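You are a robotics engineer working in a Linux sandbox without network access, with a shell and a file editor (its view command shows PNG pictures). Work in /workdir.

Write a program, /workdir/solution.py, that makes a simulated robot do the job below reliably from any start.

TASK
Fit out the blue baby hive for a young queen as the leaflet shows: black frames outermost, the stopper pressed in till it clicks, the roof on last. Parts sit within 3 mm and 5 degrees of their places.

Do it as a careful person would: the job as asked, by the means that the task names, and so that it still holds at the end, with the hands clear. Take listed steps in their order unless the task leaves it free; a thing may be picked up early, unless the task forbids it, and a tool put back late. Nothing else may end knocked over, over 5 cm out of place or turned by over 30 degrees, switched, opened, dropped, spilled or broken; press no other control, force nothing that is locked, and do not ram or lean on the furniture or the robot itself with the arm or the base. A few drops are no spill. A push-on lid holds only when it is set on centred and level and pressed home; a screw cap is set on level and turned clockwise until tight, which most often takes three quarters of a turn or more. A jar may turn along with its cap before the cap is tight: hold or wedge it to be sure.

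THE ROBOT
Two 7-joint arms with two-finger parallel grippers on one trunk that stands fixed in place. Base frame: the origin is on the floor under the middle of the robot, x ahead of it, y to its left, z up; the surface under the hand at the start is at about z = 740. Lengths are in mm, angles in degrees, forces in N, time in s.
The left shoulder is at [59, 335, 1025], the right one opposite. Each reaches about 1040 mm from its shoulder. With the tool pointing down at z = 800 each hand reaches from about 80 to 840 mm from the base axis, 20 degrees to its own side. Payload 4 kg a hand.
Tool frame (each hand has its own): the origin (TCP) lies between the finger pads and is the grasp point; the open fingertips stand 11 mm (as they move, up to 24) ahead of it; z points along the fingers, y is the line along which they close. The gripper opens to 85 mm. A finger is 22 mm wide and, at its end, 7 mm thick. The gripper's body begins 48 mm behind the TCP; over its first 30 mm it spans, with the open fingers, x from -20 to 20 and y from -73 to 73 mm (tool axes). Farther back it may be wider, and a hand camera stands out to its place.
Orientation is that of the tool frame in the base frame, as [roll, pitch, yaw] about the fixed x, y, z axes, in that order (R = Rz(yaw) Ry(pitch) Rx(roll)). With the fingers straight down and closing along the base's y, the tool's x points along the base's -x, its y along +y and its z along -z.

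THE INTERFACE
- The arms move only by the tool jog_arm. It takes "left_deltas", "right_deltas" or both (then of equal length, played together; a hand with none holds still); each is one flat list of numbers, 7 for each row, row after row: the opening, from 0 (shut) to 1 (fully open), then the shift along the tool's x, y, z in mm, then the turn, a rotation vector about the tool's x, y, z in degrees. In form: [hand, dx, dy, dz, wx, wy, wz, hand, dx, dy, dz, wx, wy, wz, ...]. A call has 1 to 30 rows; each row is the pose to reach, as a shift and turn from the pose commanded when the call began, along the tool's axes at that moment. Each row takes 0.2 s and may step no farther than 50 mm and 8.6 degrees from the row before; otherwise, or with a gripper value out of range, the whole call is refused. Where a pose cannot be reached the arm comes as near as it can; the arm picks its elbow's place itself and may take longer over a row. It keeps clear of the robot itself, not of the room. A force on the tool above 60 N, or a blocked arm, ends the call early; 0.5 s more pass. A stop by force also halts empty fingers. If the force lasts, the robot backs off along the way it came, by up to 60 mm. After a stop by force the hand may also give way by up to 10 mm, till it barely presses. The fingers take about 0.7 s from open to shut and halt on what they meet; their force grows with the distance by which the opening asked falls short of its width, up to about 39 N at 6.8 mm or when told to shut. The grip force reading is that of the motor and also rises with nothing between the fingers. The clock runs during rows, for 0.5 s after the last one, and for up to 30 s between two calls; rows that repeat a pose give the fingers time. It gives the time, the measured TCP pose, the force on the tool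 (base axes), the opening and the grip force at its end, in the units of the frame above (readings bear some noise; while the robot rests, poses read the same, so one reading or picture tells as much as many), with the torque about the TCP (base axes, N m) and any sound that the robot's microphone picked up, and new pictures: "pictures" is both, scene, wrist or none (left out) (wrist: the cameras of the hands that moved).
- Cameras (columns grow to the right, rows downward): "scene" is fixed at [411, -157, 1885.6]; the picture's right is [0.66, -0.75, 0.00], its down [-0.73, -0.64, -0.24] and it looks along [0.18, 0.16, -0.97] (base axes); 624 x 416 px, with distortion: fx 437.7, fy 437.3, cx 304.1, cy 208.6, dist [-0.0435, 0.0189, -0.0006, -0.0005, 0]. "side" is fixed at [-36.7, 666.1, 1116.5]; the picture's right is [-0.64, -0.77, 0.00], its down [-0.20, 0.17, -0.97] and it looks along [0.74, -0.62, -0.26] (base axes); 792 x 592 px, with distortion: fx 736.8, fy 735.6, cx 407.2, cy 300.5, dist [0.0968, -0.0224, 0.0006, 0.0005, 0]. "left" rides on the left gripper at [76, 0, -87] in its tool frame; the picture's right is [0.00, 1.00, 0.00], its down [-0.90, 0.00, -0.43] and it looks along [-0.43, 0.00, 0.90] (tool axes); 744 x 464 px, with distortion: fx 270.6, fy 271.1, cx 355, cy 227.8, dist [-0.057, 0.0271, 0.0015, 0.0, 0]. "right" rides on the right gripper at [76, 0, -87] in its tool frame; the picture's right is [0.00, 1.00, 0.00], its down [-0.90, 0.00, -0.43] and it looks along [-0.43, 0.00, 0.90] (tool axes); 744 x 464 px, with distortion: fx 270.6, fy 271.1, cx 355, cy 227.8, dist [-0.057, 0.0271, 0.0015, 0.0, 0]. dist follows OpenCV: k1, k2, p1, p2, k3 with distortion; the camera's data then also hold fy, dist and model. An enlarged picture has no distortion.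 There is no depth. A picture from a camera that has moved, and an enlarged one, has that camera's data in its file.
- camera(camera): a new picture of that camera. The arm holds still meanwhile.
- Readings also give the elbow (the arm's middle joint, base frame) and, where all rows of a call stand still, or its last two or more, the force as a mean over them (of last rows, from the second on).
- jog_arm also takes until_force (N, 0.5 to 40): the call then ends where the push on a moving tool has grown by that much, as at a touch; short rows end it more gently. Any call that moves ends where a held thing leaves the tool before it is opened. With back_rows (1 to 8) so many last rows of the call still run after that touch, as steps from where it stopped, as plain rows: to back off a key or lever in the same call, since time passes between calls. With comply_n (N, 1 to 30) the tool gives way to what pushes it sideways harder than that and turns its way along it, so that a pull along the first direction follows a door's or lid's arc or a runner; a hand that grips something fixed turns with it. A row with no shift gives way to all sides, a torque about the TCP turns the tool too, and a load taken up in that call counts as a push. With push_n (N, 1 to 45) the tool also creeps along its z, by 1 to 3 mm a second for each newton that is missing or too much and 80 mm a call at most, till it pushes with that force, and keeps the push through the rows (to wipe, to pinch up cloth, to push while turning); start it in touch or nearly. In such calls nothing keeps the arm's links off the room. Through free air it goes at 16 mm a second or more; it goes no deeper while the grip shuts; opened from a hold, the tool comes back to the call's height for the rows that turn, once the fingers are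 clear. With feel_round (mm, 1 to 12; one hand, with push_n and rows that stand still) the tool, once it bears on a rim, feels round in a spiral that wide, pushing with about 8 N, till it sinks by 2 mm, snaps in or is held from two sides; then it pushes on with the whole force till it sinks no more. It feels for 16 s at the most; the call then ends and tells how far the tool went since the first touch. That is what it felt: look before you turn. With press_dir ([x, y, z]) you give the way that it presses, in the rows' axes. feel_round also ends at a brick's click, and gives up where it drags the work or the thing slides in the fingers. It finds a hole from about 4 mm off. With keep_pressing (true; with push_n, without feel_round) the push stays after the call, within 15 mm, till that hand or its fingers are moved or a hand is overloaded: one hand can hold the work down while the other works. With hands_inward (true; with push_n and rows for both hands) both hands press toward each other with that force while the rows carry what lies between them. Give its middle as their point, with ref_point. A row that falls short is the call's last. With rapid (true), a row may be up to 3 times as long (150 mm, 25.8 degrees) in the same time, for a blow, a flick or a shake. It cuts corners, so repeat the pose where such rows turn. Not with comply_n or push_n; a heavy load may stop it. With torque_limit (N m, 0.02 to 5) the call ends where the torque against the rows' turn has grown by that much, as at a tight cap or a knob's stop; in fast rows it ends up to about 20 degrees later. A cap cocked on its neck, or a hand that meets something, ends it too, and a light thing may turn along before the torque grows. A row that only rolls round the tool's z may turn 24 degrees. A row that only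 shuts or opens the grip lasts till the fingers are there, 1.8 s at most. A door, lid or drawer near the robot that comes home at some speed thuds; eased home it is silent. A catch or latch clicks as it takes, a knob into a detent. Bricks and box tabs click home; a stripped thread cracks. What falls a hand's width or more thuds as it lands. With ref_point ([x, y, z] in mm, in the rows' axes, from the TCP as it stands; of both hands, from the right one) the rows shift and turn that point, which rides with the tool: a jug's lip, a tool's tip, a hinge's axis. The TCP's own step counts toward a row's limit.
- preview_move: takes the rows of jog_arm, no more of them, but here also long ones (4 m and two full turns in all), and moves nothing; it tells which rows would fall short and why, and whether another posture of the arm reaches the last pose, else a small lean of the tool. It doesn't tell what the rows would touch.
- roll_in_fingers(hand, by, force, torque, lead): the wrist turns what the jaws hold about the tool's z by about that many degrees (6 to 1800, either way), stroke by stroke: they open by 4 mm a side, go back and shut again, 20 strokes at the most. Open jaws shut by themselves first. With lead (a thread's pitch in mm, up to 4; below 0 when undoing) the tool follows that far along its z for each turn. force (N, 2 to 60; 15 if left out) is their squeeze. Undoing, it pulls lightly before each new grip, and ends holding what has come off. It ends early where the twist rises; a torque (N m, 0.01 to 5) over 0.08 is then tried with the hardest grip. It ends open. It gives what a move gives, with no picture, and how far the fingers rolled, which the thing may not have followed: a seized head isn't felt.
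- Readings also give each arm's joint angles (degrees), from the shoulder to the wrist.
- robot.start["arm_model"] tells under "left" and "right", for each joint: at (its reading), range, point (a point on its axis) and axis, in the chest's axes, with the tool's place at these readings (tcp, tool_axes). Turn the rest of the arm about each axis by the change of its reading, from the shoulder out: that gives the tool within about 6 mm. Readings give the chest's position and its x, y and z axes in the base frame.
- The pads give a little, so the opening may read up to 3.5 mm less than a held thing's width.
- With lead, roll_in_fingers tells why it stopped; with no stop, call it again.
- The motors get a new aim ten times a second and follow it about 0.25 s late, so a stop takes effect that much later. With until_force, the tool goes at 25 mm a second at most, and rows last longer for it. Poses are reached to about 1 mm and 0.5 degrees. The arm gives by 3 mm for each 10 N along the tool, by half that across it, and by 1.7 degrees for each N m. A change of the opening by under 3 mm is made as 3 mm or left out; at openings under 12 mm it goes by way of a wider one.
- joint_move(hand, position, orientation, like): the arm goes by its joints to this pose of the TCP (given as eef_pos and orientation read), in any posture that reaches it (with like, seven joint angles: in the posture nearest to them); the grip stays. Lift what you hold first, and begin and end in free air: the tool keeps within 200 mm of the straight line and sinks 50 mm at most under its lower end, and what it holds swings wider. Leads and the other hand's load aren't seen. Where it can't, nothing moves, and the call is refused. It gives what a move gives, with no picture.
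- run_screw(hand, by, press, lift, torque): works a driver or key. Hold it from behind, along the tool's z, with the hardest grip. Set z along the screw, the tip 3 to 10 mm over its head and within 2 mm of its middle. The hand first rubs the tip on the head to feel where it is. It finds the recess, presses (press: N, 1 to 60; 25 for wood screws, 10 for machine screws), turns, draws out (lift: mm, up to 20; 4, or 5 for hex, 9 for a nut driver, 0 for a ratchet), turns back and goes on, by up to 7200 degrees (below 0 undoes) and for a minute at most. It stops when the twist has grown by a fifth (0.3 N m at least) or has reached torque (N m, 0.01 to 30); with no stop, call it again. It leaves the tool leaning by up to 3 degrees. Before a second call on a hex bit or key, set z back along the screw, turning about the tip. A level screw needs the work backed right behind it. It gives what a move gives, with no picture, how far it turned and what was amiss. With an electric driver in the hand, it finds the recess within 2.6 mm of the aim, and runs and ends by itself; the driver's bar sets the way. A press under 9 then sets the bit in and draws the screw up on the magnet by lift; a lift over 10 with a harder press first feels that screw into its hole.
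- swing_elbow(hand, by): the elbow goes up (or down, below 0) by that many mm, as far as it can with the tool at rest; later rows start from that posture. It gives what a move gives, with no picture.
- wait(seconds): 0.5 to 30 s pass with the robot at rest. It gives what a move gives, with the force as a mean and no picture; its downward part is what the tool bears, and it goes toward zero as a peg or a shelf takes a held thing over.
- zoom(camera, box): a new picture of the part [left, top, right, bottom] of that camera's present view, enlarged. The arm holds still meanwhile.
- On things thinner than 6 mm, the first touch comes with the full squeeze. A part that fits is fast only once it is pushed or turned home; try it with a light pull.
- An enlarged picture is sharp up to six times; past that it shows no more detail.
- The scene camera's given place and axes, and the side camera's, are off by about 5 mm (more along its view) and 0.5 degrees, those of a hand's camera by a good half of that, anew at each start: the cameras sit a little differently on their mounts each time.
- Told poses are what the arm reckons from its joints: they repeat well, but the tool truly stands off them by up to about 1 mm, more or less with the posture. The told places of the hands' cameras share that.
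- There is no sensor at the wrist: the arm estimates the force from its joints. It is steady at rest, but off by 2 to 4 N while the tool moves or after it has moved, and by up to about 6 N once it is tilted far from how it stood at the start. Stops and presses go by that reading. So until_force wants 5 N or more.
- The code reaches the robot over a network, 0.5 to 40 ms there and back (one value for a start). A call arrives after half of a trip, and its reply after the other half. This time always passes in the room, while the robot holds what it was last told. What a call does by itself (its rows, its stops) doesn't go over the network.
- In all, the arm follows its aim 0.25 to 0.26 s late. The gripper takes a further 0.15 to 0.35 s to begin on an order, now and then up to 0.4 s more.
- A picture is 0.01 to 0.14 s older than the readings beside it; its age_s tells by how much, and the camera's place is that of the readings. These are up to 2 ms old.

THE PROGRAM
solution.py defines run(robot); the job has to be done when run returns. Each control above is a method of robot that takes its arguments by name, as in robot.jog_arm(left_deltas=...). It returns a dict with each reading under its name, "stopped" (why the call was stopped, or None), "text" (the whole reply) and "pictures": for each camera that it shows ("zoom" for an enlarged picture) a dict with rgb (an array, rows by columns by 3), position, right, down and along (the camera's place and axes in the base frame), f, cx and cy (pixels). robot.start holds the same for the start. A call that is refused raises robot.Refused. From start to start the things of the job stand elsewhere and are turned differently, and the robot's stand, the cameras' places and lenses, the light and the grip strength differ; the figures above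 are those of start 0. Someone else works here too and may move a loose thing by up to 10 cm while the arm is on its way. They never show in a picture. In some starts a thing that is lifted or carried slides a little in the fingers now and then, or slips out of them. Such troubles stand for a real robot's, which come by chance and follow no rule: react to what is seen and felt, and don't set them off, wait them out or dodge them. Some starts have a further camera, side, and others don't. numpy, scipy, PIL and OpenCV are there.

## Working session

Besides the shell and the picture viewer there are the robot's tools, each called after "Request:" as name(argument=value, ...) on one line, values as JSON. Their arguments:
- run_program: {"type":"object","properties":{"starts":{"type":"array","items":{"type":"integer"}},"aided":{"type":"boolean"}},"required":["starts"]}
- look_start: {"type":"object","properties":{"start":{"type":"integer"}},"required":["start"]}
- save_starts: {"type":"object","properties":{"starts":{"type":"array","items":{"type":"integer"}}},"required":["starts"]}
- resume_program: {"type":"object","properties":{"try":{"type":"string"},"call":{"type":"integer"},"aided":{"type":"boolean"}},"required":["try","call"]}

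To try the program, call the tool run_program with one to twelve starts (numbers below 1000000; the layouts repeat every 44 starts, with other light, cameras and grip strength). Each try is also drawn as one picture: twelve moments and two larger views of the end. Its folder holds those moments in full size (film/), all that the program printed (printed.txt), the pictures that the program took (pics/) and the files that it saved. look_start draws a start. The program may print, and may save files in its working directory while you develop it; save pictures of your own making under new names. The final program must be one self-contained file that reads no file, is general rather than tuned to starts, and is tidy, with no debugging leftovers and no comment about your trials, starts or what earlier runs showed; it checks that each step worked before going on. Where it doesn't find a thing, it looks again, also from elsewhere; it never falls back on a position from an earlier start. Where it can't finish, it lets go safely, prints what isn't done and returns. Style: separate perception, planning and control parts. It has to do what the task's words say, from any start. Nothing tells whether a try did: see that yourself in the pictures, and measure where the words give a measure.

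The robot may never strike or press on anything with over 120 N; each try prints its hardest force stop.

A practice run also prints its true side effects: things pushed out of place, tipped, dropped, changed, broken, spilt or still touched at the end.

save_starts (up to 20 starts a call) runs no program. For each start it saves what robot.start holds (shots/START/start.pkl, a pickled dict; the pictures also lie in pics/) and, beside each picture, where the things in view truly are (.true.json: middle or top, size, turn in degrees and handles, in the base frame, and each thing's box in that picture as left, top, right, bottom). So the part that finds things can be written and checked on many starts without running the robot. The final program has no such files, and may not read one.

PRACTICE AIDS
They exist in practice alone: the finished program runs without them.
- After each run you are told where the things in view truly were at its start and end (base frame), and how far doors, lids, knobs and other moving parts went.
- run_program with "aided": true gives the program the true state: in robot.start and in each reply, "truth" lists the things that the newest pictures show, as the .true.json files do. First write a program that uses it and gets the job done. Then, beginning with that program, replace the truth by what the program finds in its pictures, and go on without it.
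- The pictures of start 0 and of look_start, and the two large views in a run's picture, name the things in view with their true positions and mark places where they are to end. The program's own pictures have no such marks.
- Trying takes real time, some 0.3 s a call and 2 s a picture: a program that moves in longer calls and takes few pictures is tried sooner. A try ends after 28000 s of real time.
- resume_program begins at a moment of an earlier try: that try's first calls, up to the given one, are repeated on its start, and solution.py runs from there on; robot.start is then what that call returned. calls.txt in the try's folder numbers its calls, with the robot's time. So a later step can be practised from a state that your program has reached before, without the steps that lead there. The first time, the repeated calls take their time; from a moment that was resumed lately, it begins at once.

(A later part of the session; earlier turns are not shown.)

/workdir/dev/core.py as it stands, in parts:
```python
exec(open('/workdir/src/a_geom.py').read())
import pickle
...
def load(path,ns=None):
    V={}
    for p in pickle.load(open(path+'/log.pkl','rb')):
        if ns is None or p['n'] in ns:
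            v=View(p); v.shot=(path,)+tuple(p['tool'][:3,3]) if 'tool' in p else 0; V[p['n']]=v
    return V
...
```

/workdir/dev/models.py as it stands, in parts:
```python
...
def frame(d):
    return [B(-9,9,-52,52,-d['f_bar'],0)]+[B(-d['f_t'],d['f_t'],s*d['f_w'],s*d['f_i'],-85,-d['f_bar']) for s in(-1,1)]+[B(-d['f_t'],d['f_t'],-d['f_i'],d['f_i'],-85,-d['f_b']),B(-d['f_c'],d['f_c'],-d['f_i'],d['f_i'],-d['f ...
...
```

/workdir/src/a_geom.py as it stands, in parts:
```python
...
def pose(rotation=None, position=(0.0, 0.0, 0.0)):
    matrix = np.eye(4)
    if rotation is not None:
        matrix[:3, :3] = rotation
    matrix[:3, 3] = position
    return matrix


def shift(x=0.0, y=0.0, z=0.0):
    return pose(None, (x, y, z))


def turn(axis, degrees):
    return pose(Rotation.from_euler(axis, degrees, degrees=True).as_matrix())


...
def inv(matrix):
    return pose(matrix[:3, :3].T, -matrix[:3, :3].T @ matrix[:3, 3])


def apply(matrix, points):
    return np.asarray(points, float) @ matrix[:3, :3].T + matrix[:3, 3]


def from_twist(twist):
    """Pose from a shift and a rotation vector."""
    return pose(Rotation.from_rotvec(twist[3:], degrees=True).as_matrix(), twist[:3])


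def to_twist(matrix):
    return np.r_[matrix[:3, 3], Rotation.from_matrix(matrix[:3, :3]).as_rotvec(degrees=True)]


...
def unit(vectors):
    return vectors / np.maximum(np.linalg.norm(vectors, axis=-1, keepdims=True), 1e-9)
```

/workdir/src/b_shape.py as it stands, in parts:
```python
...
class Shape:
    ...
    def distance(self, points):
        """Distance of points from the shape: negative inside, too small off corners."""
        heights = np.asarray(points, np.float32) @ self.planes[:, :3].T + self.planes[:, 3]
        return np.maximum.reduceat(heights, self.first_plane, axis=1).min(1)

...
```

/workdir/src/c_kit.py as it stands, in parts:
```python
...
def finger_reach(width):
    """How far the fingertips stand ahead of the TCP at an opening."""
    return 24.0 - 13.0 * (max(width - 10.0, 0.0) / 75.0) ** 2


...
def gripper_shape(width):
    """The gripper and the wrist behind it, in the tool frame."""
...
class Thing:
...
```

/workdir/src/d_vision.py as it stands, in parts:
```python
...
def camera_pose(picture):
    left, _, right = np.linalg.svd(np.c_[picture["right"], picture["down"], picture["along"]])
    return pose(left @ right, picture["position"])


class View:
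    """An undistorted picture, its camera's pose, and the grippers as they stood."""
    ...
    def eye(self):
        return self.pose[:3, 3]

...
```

```bash
cd /workdir; df -h . | tail -1; python3 - <<'E'
import pickle,numpy as np
np.set_printoptions(suppress=True,linewidth=200)
s=pickle.load(open('shots/0/start.pkl','rb'))
print({k:(v if k not in('pictures','arm_model','text','truth') else '...') for k,v in s.items()})
print(s['arm_model']['left'])
print({k:v for k,v in s['pictures']['left'].items() if k!='rgb'})
L=pickle.load(open('runs/006_start0/log.pkl','rb'))
for p in L[:6]: print({k:(v if k!='rgb' else v.shape) for k,v in p.items() if k!='tool'})
E
cat runs/006_start0/printed.txt | head -60
```

```text
/dev/vda        252G  1.7G   80G   3% /
{'stopped': None, 'text': '...', 't': 0.0, 'left_eef_pos': [485.2, 245.5, 1031.9], 'left_orientation': [-179.9, 0.0, -180.0], 'left_ft_force': [0.0, 0.0, 0.0], 'left_torque': [0.0, 0.0, 0.0], 'left_gripper_width': 85.3, 'left_gripper_force': 0.0, 'left_joint angles': [-10.9, 21.0, -31.2, 86.6, 10.9, 75.4, 158.6], 'left_elbow': [204.1, 364.0, 1418.8], 'right_eef_pos': [501.1, -210.4, 1030.9], 'right_orientation': [-180.0, 0.1, 179.9], 'right_ft_force': [0.0, 0.0, 0.0], 'right_torque': [0.0, 0.0, 0.0], 'right_gripper_width': 85.3, 'right_gripper_force': 0.2, 'right_joint angles': [-17.1, 29.8, -52.7, 81.7, 23.7, 80.0, 144.0], 'right_elbow': [253.2, -397.9, 1392.1], 'chest position': [0.1, -0.2, 1025.1], 'chest axes': [[1.0, -0.0004, 0.0], [0.0004, 1.0, 0.0], [0.0, 0.0, 1.0]], 'pictures': '...', 'arm_model': '...'}
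{'at': [-10.85, 20.95, -31.18, 86.65, 10.92, 75.38, 158.57], 'range': [[-175.0, 175.0], [-126.0, 126.0], [-175.0, 175.0], [2.0, 145.0], [-175.0, 175.0], [-117.0, 117.0], [-175.0, 175.0]], 'point': [[60.0, 330.0, -128.4], [59.0, 335.3, 0.0], [131.7, 355.7, 196.5], [203.6, 363.9, 394.1], [389.4, 284.3, 343.0], [484.8, 246.7, 316.4], [484.9, 246.2, 149.0]], 'axis': [[0.0, 0.0, -1.0], [-0.1883, 0.9821, 0.0], [0.3512, 0.0673, 0.9339], [0.3138, 0.9313, -0.1852], [0.9012, -0.3536, -0.2508], [0.3648, 0.9311, -0.0018], [0.0008, -0.0022, -1.0]], 'slides': [False, False, False, False, False, False, False], 'tcp': [485.0, 245.8, 6.9], 'tool_axes': [[-1.0, -0.0006, -0.0008], [-0.0006, 1.0, -0.0022], [0.0008, -0.0022, -1.0]]}
{'position': array([ 408.6,  245.7, 1118.7]), 'right': array([ 0.0018,  1.    , -0.0019]), 'down': array([ 0.9023, -0.0007,  0.431 ]), 'along': array([ 0.431 , -0.0025, -0.9023]), 'f': 270.6, 'cx': 355.0, 'cy': 227.8, 'fy': 271.1, 'dist': array([-0.057 ,  0.0271,  0.0015,  0.    ,  0.    ]), 'model': 'radial', 'age_s': 0.045}
{'position': array([ 537.4,  -73.5, 1136.2]), 'right': array([ 0.7641, -0.6451, -0.0074]), 'down': array([-0.4196, -0.4882, -0.7653]), 'along': array([ 0.4901,  0.5878, -0.6437]), 'f': 659.8, 'cx': 374.4, 'cy': 233.4, 'age_s': 0.028, 'rgb': (462, 744, 3), 'n': 24, 'hand': 'right', 'other': array([[  0.58596379,  -0.64412363,   0.491682  , 640.7       ],
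       [ -0.49342733,  -0.7649214 ,  -0.41403469,  39.7       ],
       [  0.64278761,   0.        ,  -0.76604444, 999.5       ],
       [  0.        ,   0.        ,   0.        ,   1.        ]]), 'ow': 85.3}
{'position': array([ 537.5,  -73.5, 1136.1]), 'right': array([ 0.7641, -0.6451, -0.0075]), 'down': array([-0.4196, -0.4882, -0.7652]), 'along': array([ 0.49  ,  0.5879, -0.6437]), 'f': 659.8, 'cx': 374.4, 'cy': 233.4, 'age_s': 0.019, 'rgb': (462, 744, 3), 'n': 27, 'hand': 'right', 'other': array([[   0.58510475,   -0.64326272,    0.49382741,  640.        ],
       [  -0.49270395,   -0.76564436,   -0.41355958,   40.7       ],
       [   0.64412363,   -0.00133504,   -0.76492024, 1000.5       ],
       [   0.        ,    0.        ,    0.        ,    1.        ]]), 'ow': 29.9}
{'position': array([ 537.5,  -73.5, 1136.1]), 'right': array([ 0.7641, -0.6451, -0.0075]), 'down': array([-0.4196, -0.4882, -0.7652]), 'along': array([ 0.49  ,  0.5879, -0.6437]), 'f': 659.8, 'cx': 374.4, 'cy': 233.4, 'age_s': 0.042, 'rgb': (462, 744, 3), 'n': 30, 'hand': 'right', 'other': array([[  0.58510475,  -0.64326272,   0.49382741, 639.3       ],
       [ -0.49270395,  -0.76564436,  -0.41355958,  40.1       ],
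       [  0.64412363,  -0.00133504,  -0.76492024, 999.5       ],
       [  0.        ,   0.        ,   0.        ,   1.        ]]), 'ow': 17.9}
{'position': array([ 537.4,  -73.4, 1136.1]), 'right': array([ 0.7641, -0.645 , -0.0075]), 'down': array([-0.4196, -0.4882, -0.7653]), 'along': array([ 0.49  ,  0.5879, -0.6437]), 'f': 659.8, 'cx': 374.4, 'cy': 233.4, 'age_s': 0.041, 'rgb': (462, 744, 3), 'n': 33, 'hand': 'right', 'other': array([[  0.59024739,  -0.63742399,   0.49527637, 640.2       ],
       [ -0.48829511,  -0.77051324,  -0.40972824,  39.2       ],
       [  0.64278761,   0.        ,  -0.76604444, 999.9       ],
       [  0.        ,   0.        ,   0.        ,   1.        ]]), 'ow': 3.9}
{'position': array([ 537.5,  -73.5, 1136.1]), 'right': array([ 0.7641, -0.6451, -0.0075]), 'down': array([-0.4196, -0.4882, -0.7652]), 'along': array([ 0.49  ,  0.5879, -0.6437]), 'f': 659.8, 'cx': 374.4, 'cy': 233.4, 'age_s': 0.025, 'rgb': (462, 744, 3), 'n': 37, 'hand': 'right', 'other': array([[  -0.40641328,   -0.76766395,    0.49550006,  639.9       ],
       [  -0.88768358,    0.20327715,   -0.41315403,   40.2       ],
       [   0.21643961,   -0.60775855,   -0.76405722, 1000.3       ],
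       [   0.        ,    0.        ,    0.        ,    1.        ]]), 'ow': 3.9}
{'position': array([ 537.5,  -73.5, 1136.1]), 'right': array([ 0.7641, -0.6451, -0.0075]), 'down': array([-0.4196, -0.4882, -0.7653]), 'along': array([ 0.49  ,  0.5879, -0.6437]), 'f': 659.8, 'cx': 374.4, 'cy': 233.4, 'age_s': 0.026, 'rgb': (462, 744, 3), 'n': 40, 'hand': 'right', 'other': array([[ -0.40406468,  -0.77193261,   0.49076652, 640.1       ],
       [ -0.88663902,   0.19857471,  -0.41765935,  40.3       ],
       [  0.22495105,  -0.60389414,  -0.7646626 , 999.3       ],
       [  0.        ,   0.        ,   0.        ,   1.        ]]), 'ow': 17.9}
jm 12.1 [-47.  36. -79. 109.  78.  46. -68.] [-46.0, 33.3, -75.1, 108.9, 76.1, 41.7, -67.3] [-0.51  0.   -0.17] [-0.19  0.3   0.23] None
jm 23.4 [-47.  36. -79. 108.  78.  46. -68.] [-45.8, 33.3, -75.1, 108.8, 76.4, 42.1, -67.9] [-0.46 -0.2  -0.39] [-0.16  0.3   0.08] None
3 left err [ 0.5  -0.5   1.33] [ 0.22 -0.4  -0.38] None [-0.2, -1.9, -2.0] [5.1, 54.7, -59.7, 75.2, 85.5, 57.4, -72.3]
[721.2, 0.5, 959.4] [179.8, -39.6, -8.5] [-0.5, -2.0, -2.1]
5 left err [ 0.74  0.22 -0.04] [ 0.14 -0.1   0.31] None [0.5, -1.6, -1.8] [5.1, 54.5, -59.6, 75.6, 85.9, 57.2, -72.2]
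6 left err [-0.49 -0.89  0.37] [-0.06  0.3   0.08] None [0.1, -1.1, -1.0] [4.8, 54.3, -59.4, 76.5, 86.5, 56.5, -73.3]
7 left err [ 0.19  0.72 -0.36] [-0.15  0.   -0.54] None [0.0, -0.1, -1.2] [5.0, 54.4, -59.6, 75.9, 85.9, 56.9, -73.3]
8 left err [ 0.06 -0.48 -0.34] [ 0.21 -0.1   0.23] None [-1.1, -0.3, -1.3] [5.0, 54.4, -59.5, 75.9, 85.9, 57.0, -72.4]
9 left err [-0.55  1.02  0.59] [ 0.14 -0.1   0.31] None [-0.9, -0.2, -0.9] [5.2, 54.5, -59.4, 75.8, 85.9, 57.1, -72.5]
10 left err [ 0.27 -0.51 -0.29] [-0.21  0.   -0.23] None [-0.3, -0.4, -0.2] [4.6, 54.3, -59.6, 76.2, 85.9, 56.5, -72.9]
11 left err [-0.19  0.    0.23] [-0.21  0.   -0.23] None [-1.0, 0.2, -0.1] [4.8, 54.3, -59.5, 76.1, 85.9, 56.5, -72.9]
12 left err [0.46 0.61 0.39] [0.31 0.   0.23] None [-0.7, 1.0, -0.4] [5.2, 54.4, -59.2, 75.7, 85.8, 57.1, -72.4]
13 left err [ 0.1  -0.43  0.09] [0.04 0.3  0.08] None [-0.2, 0.6, -0.7] [5.0, 54.2, -59.1, 76.3, 86.3, 56.5, -73.2]
14 left err [ 0.03 -0.07 -0.37] [-0.21  0.   -0.23] None [-0.5, 0.3, -1.2] [4.5, 54.2, -59.4, 76.4, 85.8, 56.3, -72.9]
15 left err [-0.09 -0.33 -0.6 ] [-0.  -0.4  0. ] None [-0.3, 0.4, -0.6] [5.0, 54.3, -59.4, 75.6, 85.2, 57.0, -72.1]
16 left err [ 0.02 -0.15  0.41] [-0.   0.4  0. ] None [-0.9, -0.3, -0.5] [5.4, 56.9, -57.0, 79.0, 90.9, 54.0, -78.5]
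17 left err [ 0.75  0.55 -0.29] [-0.04 -0.3  -0.08] None [-1.7, -0.7, -2.9] [5.2, 54.2, -59.0, 75.4, 84.9, 56.8, -72.0]
18 left err [-0.49  0.31  0.5 ] [0.21 0.   0.23] None [-2.3, -0.2, -2.4] [5.7, 56.8, -56.6, 78.5, 90.0, 54.2, -77.7]
45.1
19 left err [ 0.18 -1.19 -0.5 ] [-0.24  0.   -0.08] None [-2.2, 1.4, -2.8] [4.6, 54.4, -59.9, 76.1, 86.1, 56.8, -72.7]
46.2
20 left err [-0.17  0.56  0.12] [0.04 0.1  0.08] None [-2.6, -0.3, -3.0] [-20.2, 52.9, -80.5, 93.2, 76.6, 46.1, -37.9]
tcp [ 579.  -23. 1041.]
21 right err [ 0.34  0.13 -0.32] [ 0.14 -0.03  0.35] None [0.5, 3.7, 3.9] [-34.6, 69.0, -88.9, 124.3, 155.4, 36.5, -91.8]
22 left err [ 0.25 -0.36  0.86] [-0.06 -0.    0.08] None [-3.4, -0.3, -2.4] [-20.2, 53.0, -80.5, 93.1, 76.4, 46.1, -37.6]
85.3 0.0
25 left err [ 0.04 -0.54 -0.75] [0.04 0.1  0.08] None [-3.7, -0.6, -2.3] [-20.4, 52.9, -80.6, 93.2, 76.3, 46.1, -37.6]
29.9 0.1
28 left err [-0.85  0.37  0.07] [0.04 0.1  0.08] None [-3.2, -0.3, -2.3] [-20.3, 52.8, -80.5, 93.4, 76.5, 46.0, -37.9]
17.9 0.1
31 left err [0.56 0.56 0.47] [ 0.36  0.1  -0.31] None [-2.9, -0.5, -3.6] [-19.9, 52.6, -80.2, 93.2, 76.6, 46.1, -38.5]
3.9 0.0
34 left err [-0.   -0.22 -0.35] [-0.47  0.13 -0.  ] None [-0.8, 0.4, 0.2] [-20.5, 57.5, -86.7, 92.5, 80.9, 52.5, 31.5]
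35 left err [-0.03 -0.18 -0.51] [ 0.21 -0.05  0.26] None [-1.3, 0.2, 0.1] [-20.7, 57.2, -86.4, 93.3, 81.8, 51.8, 30.5]
3.9 0.0
38 left err [-0.46  0.41  0.46] [ 0.03  0.28 -0.13] None [-0.9, -0.2, 0.3] [-20.8, 57.5, -86.6, 93.2, 81.5, 51.7, 30.8]
17.9 0.1
41 left err [-0.03  0.04 -0.17] [ 0.31 -0.35 -0.12] None [-1.3, -0.7, -0.7] [-20.5, 57.0, -86.2, 93.4, 82.0, 51.8, 29.7]
29.9 0.1
44 left err [-0.08 -0.64  0.35] [-0.45  0.07 -0.08] None [-0.2, -0.5, -1.6] [-20.4, 57.4, -86.5, 92.4, 80.8, 52.3, 31.5]
85.3 0.1
47 left err [-0.55 -0.2  -0.59] [-0.14  0.3  -0.08] None [-1.2, 0.3, -0.8] [-47.7, 40.9, -84.7, 108.8, 82.8, 51.7, -70.5]
jm 79.1 [-47.  36. -79. 108.  78.  46. -68.] [-46.0, 34.1, -76.1, 108.5, 76.7, 43.2, -67.7] [ 0.35 -0.1  -0.1 ] [-0.1  0.1  0. ] None
tcp [ 858. -118.  937.]
49 right err [-0.17 -0.74 -0.97] [-0.19 -0.23  0.2 ] None [0.2, 2.0, 4.8] [-5.7, 72.7, -50.8, 87.9, 166.8, 65.5, -127.2]
jm 87.2 [-47.  36. -79. 108.  78.  46. -68.] [-46.2, 34.1, -76.1, 108.5, 76.5, 42.9, -67.5] [0.51 0.2  0.17] [0.14 0.1  0.08] None
59 left err [-0.57  0.59  0.57] [ 0.3  0.  -0. ] None [-0.6, -0.6, -0.5] [-4.8, 62.9, -66.5, 75.5, 94.7, 55.9, -67.6]
60 left err [ 0.25 -0.08  0.21] [-0.3 -0.3 -0. ] None [-2.2, -2.2, -1.4] [-4.8, 67.2, -63.3, 78.0, 100.7, 52.1, -73.2]
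61 left err [-0.26  0.38  0.31] [-0.26  0.3   0.08] None [-2.5, -3.8, -2.0] [-4.8, 67.1, -63.0, 78.8, 102.0, 51.7, -74.6]
t: 95.0
left_eef_pos: [772.6, 69.5, 857.6]
left_orientation: [179.8, -40.3, -9.5]
left_ft_force: [-1.9, -3.3, -1.9]
left_mean force: [-2.86, -3.55, -2.02]
left_torque: [0.4, -0.23, 0.3]
left_gripper_width: 9.9
left_gripper_force: 38.4
left_joint angles: [-4.8, 67.1, -63.0, 78.7, 101.9, 51.8, -74.5]
left_elbow: [443.1, 371.0, 1194.0]
right_eef_pos: [620.6, -300.1, 1020.1]
```

```bash
cd /workdir; cat > src/e_plan.py <<'E'


# ======================================================================
# Planning
# ======================================================================

CAMERA_TILT = 25.5
LONGEST_STRETCH = 722.0
FULL_OPENING = 85.0


def tool_turn(heading, tilt):
    """A tool with its camera on top, the fingers leaning towards the heading by the tilt."""
    return turn("z", heading) @ turn("y", -tilt) @ turn("x", 180)


class Chain:
    """The kinematics of one arm."""

    def __init__(self, model, chest):
        self.rest, self.limits = np.array(model["at"]), np.array(model["range"])
        self.points = apply(chest, model["point"])
        self.axes = unit(np.array(model["axis"])) @ chest[:3, :3].T
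        self.tool = chest @ pose(nearest_rotation(np.transpose(model["tool_axes"])), model["tcp"])
        self.shoulder, self.wrist = self.points[1], apply(inv(self.tool), self.points[5])

    def stretch(self, tool):
        """Distance from shoulder to wrist at a pose of the tool."""
        return np.linalg.norm(apply(tool, self.wrist) - self.shoulder)

    def forward(self, angles):
        turns = Rotation.from_rotvec(self.axes * (angles - self.rest)[:, None], degrees=True)
        link, points, axes = np.eye(4), [], []
        for rotation, point, axis in zip(turns.as_matrix(), self.points, self.axes):
            points.append(apply(link, point))
            axes.append(link[:3, :3] @ axis)
            link = link @ pose(rotation, point - rotation @ point)
        return link @ self.tool, np.array(points), np.array(axes)

    def solve(self, target, liked):
        """Joint angles for a pose of the tool, near the liked ones."""
        angles = np.array(liked, float)
        for count in range(80):
            tool, points, axes = self.forward(angles)
            error = np.r_[(target[:3, 3] - tool[:3, 3]) / 300,
                          Rotation.from_matrix(target[:3, :3] @ tool[:3, :3].T).as_rotvec()]
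            jacobian = np.r_[np.cross(axes, tool[:3, 3] - points).T / 300, axes.T]
            inverse = jacobian.T @ np.linalg.inv(jacobian @ jacobian.T + 1e-3 * np.eye(6))
            step = np.degrees(inverse @ error)
            if count < 60:
                step += 0.3 * (np.eye(7) - inverse @ jacobian) @ (liked - angles)
            step *= min(1.0, 15 / max(abs(step).max(), 1e-9))
            angles = np.clip(angles + step, self.limits[:, 0] + 2, self.limits[:, 1] - 2)
        return angles


@dataclass(frozen=True)
class Grip:
    """A way to hold a part: where the pads' lowest corner lies in it, and how wide it is there."""
    corner: tuple
    width: float
    tilts: tuple = (40, 35, 45, 30, 50)
    heading: float = 90.0

    def tool(self, tilt):
        """The tool's pose in the part's frame."""
        corner = shift(11 * np.sign(tilt), 0, -finger_reach(self.width))
        return shift(*self.corner) @ tool_turn(self.heading, tilt) @ corner

    @property
    def approach_opening(self):
        return self.width + 14

    @property
    def release_opening(self):
        return max(self.width + 5, 13)


@dataclass
class Step:
    """One line of the leaflet. Gates are heights over the place at which the part is aligned."""
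    part: Thing
    hand: str
    grip: Grip
    base: Thing
    place: np.ndarray
    gates: tuple

    def target(self, height=0.0):
        return self.base.pose @ shift(z=height) @ self.place


def gripper_at(tool, opening):
    return Thing("gripper", gripper_shape(round(opening)), tool)


def depth_of_points(points, shape, margin=25.0):
    """The least distance of points from a shape, up to the margin."""
    near = points[((points > shape.low - margin) & (points < shape.high + margin)).all(1)]
    return min(margin, shape.distance(near).min()) if len(near) else margin


def clearance(thing, others):
    """The least distance between a thing and others; negative where they overlap."""
    least = 25.0
    for other in others:
        if other is not thing:
            into_other = inv(other.pose) @ thing.pose
            least = min(least, depth_of_points(apply(into_other, thing.shape.edge), other.shape),
                        depth_of_points(apply(inv(into_other), other.shape.edge), thing.shape))
    return least


def lowest(thing):
    return thing.points(thing.shape.corners)[:, 2].min()


def release_height(tool, openings, obstacles, margin=1.2):
    """By how much a tool has to stay above a pose for its fingers to clear the obstacles."""
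    for height in np.arange(0.0, 70.0):
        grippers = [gripper_at(shift(z=height) @ tool, opening) for opening in openings]
        if all(clearance(gripper, obstacles) >= margin for gripper in grippers):
            return height
    return 70.0
E
python3 - <<'E'
import re
s=open('/workdir/src/a_geom.py').read()
s=s.replace('''def apply(matrix, points):''','''def nearest_rotation(matrix):
    left, _, right = np.linalg.svd(matrix)
    return left @ right


def apply(matrix, points):''')
open('/workdir/src/a_geom.py','w').write(s)
s=open('/workdir/src/d_vision.py').read()
s=s.replace('''    left, _, right = np.linalg.svd(np.c_[picture["right"], picture["down"], picture["along"]])
    return pose(left @ right, picture["position"])''','''    axes = np.c_[picture["right"], picture["down"], picture["along"]]
    return pose(nearest_rotation(axes), picture["position"])''')
open('/workdir/src/d_vision.py','w').write(s)
E
cat > dev/t2.py <<'E'
import time,pickle,sys,json,glob
exec(''.join(open(f).read() for f in sorted(glob.glob('/workdir/src/[a-e]_*.py'))))
np.set_printoptions(suppress=True,linewidth=200)
H=Thing('h',HIVE,np.eye(4)); obs=[H]
items=[('excl',EXCLUDER,Grip((0,0,80),4),shift(74.2,0,10)),('feeder',FEEDER,Grip((0,0,83),22.4),shift(99.4,0,10)),
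('f1',FONDANT,Grip((0,0,59),21),shift(99.4,22,13)),('f2',FONDANT,Grip((0,0,59),21),shift(99.4,-22,13))]
items+=[('fr%d'%i,COMB_FRAME,Grip((0,0,72),18),shift(NOTCH_X[i],0,20)) for i in (0,4,1,2,3)]
items+=[('sl',VENT_SLIDE,Grip((0,-20,38),12),shift(59,-65.5,11)),('cover',COVER,Grip((0,0,7.5),16,heading=90),shift(0,0,106)),('stop',STOPPER,Grip((0,0,8),32),shift(94,0,106))]
for n,sh,g,p in items:
    t=time.time()
    print(n,[(tilt,int(release_height(p@g.tool(tilt),(g.width,g.release_opening),obs))) for tilt in (20,30,35,40,45,50,55)], 'self',[round(float(clearance(gripper_at(g.tool(tilt),g.width+4),[Thing('',sh,np.eye(4))])),1) for tilt in (20,30,35,40,45,50,55)],round(time.time()-t,1))
    obs.append(Thing(n,sh,p))
B=Thing('b',COMB_BOARD,np.eye(4))
its=[('excl',EXCLUDER,Grip((0,0,80),4),shift(-45,-80,8)),('feeder',FEEDER,Grip((0,0,83),22.4),shift(-112,-80,8)),('f1',FONDANT,Grip((0,0,59),21),shift(110,-110,8)),('f2',FONDANT,Grip((0,0,59),21),shift(110,-40,8))]+[('fr',COMB_FRAME,Grip((0,0,72),18),shift(x,78,18)) for x in RACK_X]+[('y',VENT_SLIDE,Grip((0,-20,38),12),shift(28,-34,8)),('r',VENT_SLIDE,Grip((0,-20,38),12),shift(28,-104,8))]
T=[Thing(n,sh,p) for n,sh,g,p in its]
for i,(n,sh,g,p) in enumerate(its):
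    print(n,[round(float(clearance(gripper_at(p@g.tool(tilt),g.approach_opening),[B]+T[i+1:])),1) for tilt in (20,30,35,40,45,50,55)])
E
python3 dev/t2.py
```

```text
excl [(20, 0), (30, 0), (35, 0), (40, 0), (45, 0), (50, 0), (55, 1)] self [2.0, 2.0, 2.0, 2.0, 2.0, 2.0, 2.0] 0.2
feeder [(20, 24), (30, 24), (35, 24), (40, 24), (45, 24), (50, 24), (55, 24)] self [1.8, 1.8, 1.8, 1.8, 1.8, 1.8, 1.8] 0.3
f1 [(20, 45), (30, 45), (35, 45), (40, 45), (45, 45), (50, 45), (55, 45)] self [2.0, 2.0, 2.0, 2.0, 2.0, 2.0, 2.0] 0.6
f2 [(20, 45), (30, 45), (35, 45), (40, 45), (45, 45), (50, 45), (55, 45)] self [2.0, 2.0, 2.0, 2.0, 2.0, 2.0, 2.0] 0.5
fr0 [(20, 18), (30, 18), (35, 18), (40, 18), (45, 18), (50, 18), (55, 18)] self [2.0, 2.0, 2.0, 2.0, 2.0, 2.0, 2.0] 0.3
fr4 [(20, 9), (30, 9), (35, 9), (40, 9), (45, 9), (50, 9), (55, 10)] self [2.0, 2.0, 2.0, 2.0, 2.0, 2.0, 2.0] 0.2
fr1 [(20, 0), (30, 0), (35, 0), (40, 0), (45, 0), (50, 0), (55, 0)] self [2.0, 2.0, 2.0, 2.0, 2.0, 2.0, 2.0] 0.0
fr2 [(20, 0), (30, 0), (35, 0), (40, 0), (45, 0), (50, 0), (55, 0)] self [2.0, 2.0, 2.0, 2.0, 2.0, 2.0, 2.0] 0.0
fr3 [(20, 0), (30, 0), (35, 0), (40, 0), (45, 0), (50, 0), (55, 0)] self [2.0, 2.0, 2.0, 2.0, 2.0, 2.0, 2.0] 0.1
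sl [(20, 0), (30, 0), (35, 0), (40, 0), (45, 0), (50, 0), (55, 0)] self [-1.9, -1.0, 0.0, 0.9, 2.0, 2.0, 2.0] 0.2
cover [(20, 0), (30, 0), (35, 0), (40, 0), (45, 0), (50, 0), (55, 0)] self [1.6, 1.6, 1.6, 1.6, 1.6, 1.6, 1.6] 0.1
stop [(20, 3), (30, 3), (35, 3), (40, 3), (45, 3), (50, 3), (55, 3)] self [2.0, 2.0, 2.0, 2.0, 2.0, 2.0, 2.0] 0.3
excl [25.0, 25.0, 25.0, 25.0, 25.0, 25.0, 23.9]
feeder [25.0, 25.0, 25.0, 25.0, 25.0, 25.0, 25.0]
f1 [25.0, 25.0, 25.0, 25.0, 25.0, 25.0, 25.0]
f2 [25.0, 25.0, 25.0, 25.0, 25.0, 25.0, 25.0]
fr [11.5, 11.5, 10.1, 9.4, 9.6, 9.4, 8.0]
fr [11.5, 11.5, 10.1, 9.4, 9.6, 9.4, 8.0]
fr [11.5, 11.5, 10.1, 9.4, 9.6, 9.4, 8.0]
fr [11.5, 11.5, 10.1, 9.4, 9.6, 9.4, 8.0]
fr [20.3, 20.9, 23.5, 20.9, 18.0, 15.0, 11.9]
y [20.5, 19.1, 16.4, 13.8, 11.5, 9.1, 5.5]
r [20.5, 20.5, 20.5, 20.4, 20.4, 20.4, 20.3]
```

```bash
cd /workdir; cat > src/f_control.py <<'E'


# ======================================================================
# Control
# ======================================================================

TRAVEL_Z = TABLE_Z + 140.0
LIKED_POSTURE = (-45.0, 40.0, -70.0, 110.0, 85.0, 45.0, -75.0)
MOST_ROWS = 30


class Trouble(Exception):
    """Something keeps a step from being finished."""


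class Slipped(Trouble):
    """A part has left the fingers."""


def eased_path(start, end, step):
    """Poses from start to end, slow at both ends, no more than a step (mm) apart."""
    distance, angle = gap(start, end)
    count = int(np.ceil(1.6 * max(distance / step, angle / min(8.0, step / 4), 0.5)))
    twist = to_twist(inv(start) @ end)
    shares = (1 - np.cos(np.pi * np.arange(1, count + 1) / count)) / 2
    return [start @ from_twist(share * twist) for share in shares] + [end]


class Arm:
    """One arm with its gripper and its camera."""

    def __init__(self, robot, readings, hand):
        self.robot, self.readings, self.hand = robot, readings, hand
        self.side = 1 if hand == "left" else -1
        chest = pose(nearest_rotation(np.transpose(readings["chest axes"])),
                     readings["chest position"])
        self.chain = Chain(readings["arm_model"][hand], chest)
        self.lens = readings["pictures"][hand]
        self.camera = inv(self.pose) @ camera_pose(self.lens)
        self.mount = np.eye(4)
        self.aim = self.pose
        self.opening = FULL_OPENING
        self.load, self.hold, self.held_width = None, None, None
        self.partner = None

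    def read(self, name):
        return self.readings[f"{self.hand}_{name}"]

    @property
    def pose(self):
        rotation = Rotation.from_euler("xyz", self.read("orientation"), degrees=True)
        return pose(rotation.as_matrix(), self.read("eef_pos"))

    @property
    def width(self):
        return self.read("gripper_width")

    def gripper(self):
        return gripper_at(self.pose, self.width)

    def tool_for(self, target):
        """The pose of the tool that brings the load to a target."""
        return target @ inv(self.hold)

    def _note(self, reply):
        self.readings.update(reply)
        if self.load is None:
            return
        self.load.pose = self.pose @ self.hold
        if self.width < max(0.2, self.held_width - 5):
            part, self.load, self.aim = self.load, None, self.pose
            raise Slipped(f"the {part.name} slipped out of the fingers")

    def _play(self, path, **options):
        """Plays poses as rows; tells whether all of them ran."""
        for first in range(0, len(path), MOST_ROWS):
            poses, back = path[first:first + MOST_ROWS], inv(self.aim)
            rows = [float(value) for target in poses
                    for value in (self.opening / FULL_OPENING, *to_twist(back @ target))]
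            reply = self.robot.jog_arm(**{f"{self.hand}_deltas": rows}, **options)
            self.aim = poses[-1]
            self._note(reply)
            if reply["stopped"]:
                self.aim = self.pose
                return False
        return True

    def move(self, *targets, step=45.0, touch=None):
        """Goes straight to each target, or to a touch of that many newtons; tells if it arrived."""
        path = []
        for target in targets:
            path += eased_path(path[-1] if path else self.aim, target, step)
        ran = self._play(path, **({"until_force": touch} if touch else {}))
        distance, angle = gap(self.pose, targets[-1])
        return ran and distance < 3 and angle < 2

    def set_opening(self, opening):
        if opening != self.opening:
            self.opening = opening
            self._play([self.aim] * 3)

    def take(self, part, squeeze_to):
        """Shuts the fingers on a part and keeps track of it from now on."""
        self.set_opening(squeeze_to)
        self.load, self.hold, self.held_width = part, inv(self.pose) @ part.pose, self.width

    def let_go(self, opening):
        self.load = None
        self.set_opening(opening)

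    def raised(self, tool):
        """The pose over this one at which gripper and load pass over everything."""
        moving = [gripper_at(tool, self.width)]
        if self.load:
            moving.append(Thing("load", self.load.shape, tool @ self.hold))
        return shift(z=max(0.0, TRAVEL_Z - min(map(lowest, moving)))) @ tool

    def swing(self, target):
        """Goes through free air by the joints, into a posture with room to work."""
        angles = Rotation.from_matrix(target[:3, :3]).as_euler("xyz", degrees=True)
        posture = self.chain.solve(target, LIKED_POSTURE)
        self._note(self.robot.joint_move(hand=self.hand, position=target[:3, 3].tolist(),
                                         orientation=angles.tolist(), like=posture.tolist()))
        self.aim = target if gap(self.pose, target)[0] < 2 else self.pose

    def cramped(self):
        angles, (low, high) = np.array(self.read("joint angles")), self.chain.limits.T
        return np.delete(np.minimum(angles - low, high - angles), 3).min() < 12

    def travel(self, target):
        """Goes up, across and down to a target."""
        step = 30.0 if self.load else 45.0
        start, over = self.raised(self.aim), self.raised(target)
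        if gap(start, over)[1] < 75 or self.load:
            if self.move(start, over, step=step) and not self.cramped():
                return self.move(target, step=step)
            self.aim = self.pose
        self.move(shift(z=60) @ self.raised(self.aim), step=step)
        self.swing(shift(z=60) @ over)
        return self.move(target, step=step)

    def viewpoint(self, target, distance, heading, elevation):
        """The tool's pose for a look at a point, from so many degrees off the vertical."""
        camera = tool_turn(heading, elevation + CAMERA_TILT) @ self.camera
        camera[:3, 3] = target - distance * camera[:3, 2]
        return camera @ inv(self.camera)

    def bearing(self, point):
        """The heading from the shoulder to a point."""
        x, y, _ = point - self.chain.shoulder
        return np.degrees(np.arctan2(y, x))

    def _frame(self, points):
        """The box in the camera's picture that holds the points."""
        size = np.array(self.lens["rgb"].shape[1::-1])
        if points is None:
            return [0, 0, *size.tolist()]
        local = apply(inv(self.pose @ self.camera), points)
        flat = local[:, :2] / np.maximum(local[:, 2:], 10.0)
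        spread = np.minimum((flat ** 2).sum(1, keepdims=True), 3.0)
        first, second = self.lens["dist"][:2] if "dist" in self.lens else (0.0, 0.0)
        pixels = flat * (1 + first * spread + second * spread ** 2) * self.lens["f"]
        pixels = np.clip(pixels + (self.lens["cx"], self.lens["cy"]), 0, size)
        low, high = pixels.min(0), pixels.max(0)
        half = size / 2 * np.clip(((high - low + 24) / size).max(), 0.2, 1.0)
        middle = np.clip((low + high) / 2, half, size - half)
        return np.rint(np.r_[middle - half, middle + half]).astype(int).tolist()

    def look(self, points=None):
        """A view that is enlarged to the points; without points, all that the camera shows."""
        reply = self.robot.zoom(camera=self.hand, box=self._frame(points))
        return View(reply["pictures"]["zoom"], self.mount, [self.gripper(), self.partner.gripper()])
E
cat > dev/build.py <<'E'
"""python3 dev/build.py [extra.py ...] : concatenates src + dev hooks into solution.py; 'final' for no hooks"""
import sys,glob
src=''.join(open(f).read() for f in sorted(glob.glob('/workdir/src/[a-z]_*.py')))
if sys.argv[1:]!=['final']:
    for f in ['hooks.py']+sys.argv[1:]: src+='\n\n'+open('/workdir/dev/'+f).read()
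open('/workdir/solution.py','w').write(src)
compile(src,'solution.py','exec'); print(len(src.splitlines()),'lines')
E
cat > dev/hooks.py <<'E'
# ---------------- development hooks ----------------
import pickle, time, os, traceback
np.set_printoptions(suppress=True, linewidth=220, precision=2)
DEV = dict(n=0, calls=0, views=[], truth={}, t0=time.process_time())
def P(M): return '[%.1f %.1f %.1f | %.1f %.1f %.1f]' % (*M[:3, 3], *Rotation.from_matrix(M[:3, :3]).as_euler('xyz', degrees=True))
def log(*a): print('c%d v%d' % (DEV['calls'], DEV['n']), *a)
class Spy:
    def __init__(s, r): s.r = r; s.start = r.start; s.Refused = r.Refused
    def __getattr__(s, name):
        f = getattr(s.r, name)
        def g(**kw):
            DEV['calls'] += 1
            r = f(**kw)
            for t in r.get('truth', []) or []: DEV['truth'].setdefault(t['name'], []).append((DEV['calls'], t))
            DEV['last_truth'] = r.get('truth')
            if name not in ('zoom', 'camera', 'preview_move'):
                h = kw.get('hand') or ('left' if 'left_deltas' in kw else 'right')
                extra = {k: v for k, v in r.items() if not k.startswith(('left_', 'right_', 'chest')) and k not in ('text', 't', 'pictures', 'stopped', 'truth')}
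                print('   .c%d' % DEV['calls'], name[:5], h[0], 't%.0f' % r['t'], r[h + '_eef_pos'], 'w', r[h + '_gripper_width'], 'F', r[h + '_ft_force'], 'q', [round(x) for x in r[h + '_joint angles']], {k: v for k, v in kw.items() if k in ('until_force', 'push_n')} or '', r['stopped'] or '', extra or '')
            return r
        return g
_look = Arm.look
def look(s, points=None):
    v = _look(s, points); DEV['n'] += 1; v.n = DEV['n']; v.hand = s.hand
    v.rec = dict(n=v.n, call=DEV['calls'], hand=s.hand, jpg=cv2.imencode('.jpg', v.image.astype(np.uint8), [cv2.IMWRITE_JPEG_QUALITY, 96, cv2.IMWRITE_JPEG_SAMPLING_FACTOR, cv2.IMWRITE_JPEG_SAMPLING_FACTOR_444])[1], told=v.told, pose=v.pose.copy(), f=v.focal, c=v.principal, tools=[(a.pose, a.width) for a in (s, s.partner)], truth=DEV.get('last_truth'), before=snapshot(), after=None)
    DEV['views'].append((v.rec, v)); flush(4); return v
Arm.look = look
def shape_name(sh): return [k for k, x in globals().items() if x is sh and k.isupper()][0]
def snapshot():
    job = DEV.get('job')
    return [(t.name, shape_name(t.shape), t.pose.copy()) for t in job.scene.known()] if job else []
def mark(views):
    for v in views:
        if hasattr(v, 'rec'): v.rec['after'] = snapshot(); v.rec['pose_after'] = v.pose.copy()
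def flush(keep):
    while len(DEV['views']) > keep:
        rec, v = DEV['views'].pop(0)
        with open('views.pkl', 'ab') as f: pickle.dump(rec, f)
def dev_run(robot, main):
    try: main(Spy(robot))
    except Exception: traceback.print_exc(file=__import__('sys').stdout)
    finally: flush(0); log('cpu', time.process_time() - DEV['t0'])
E
```

```text
(no output)
```

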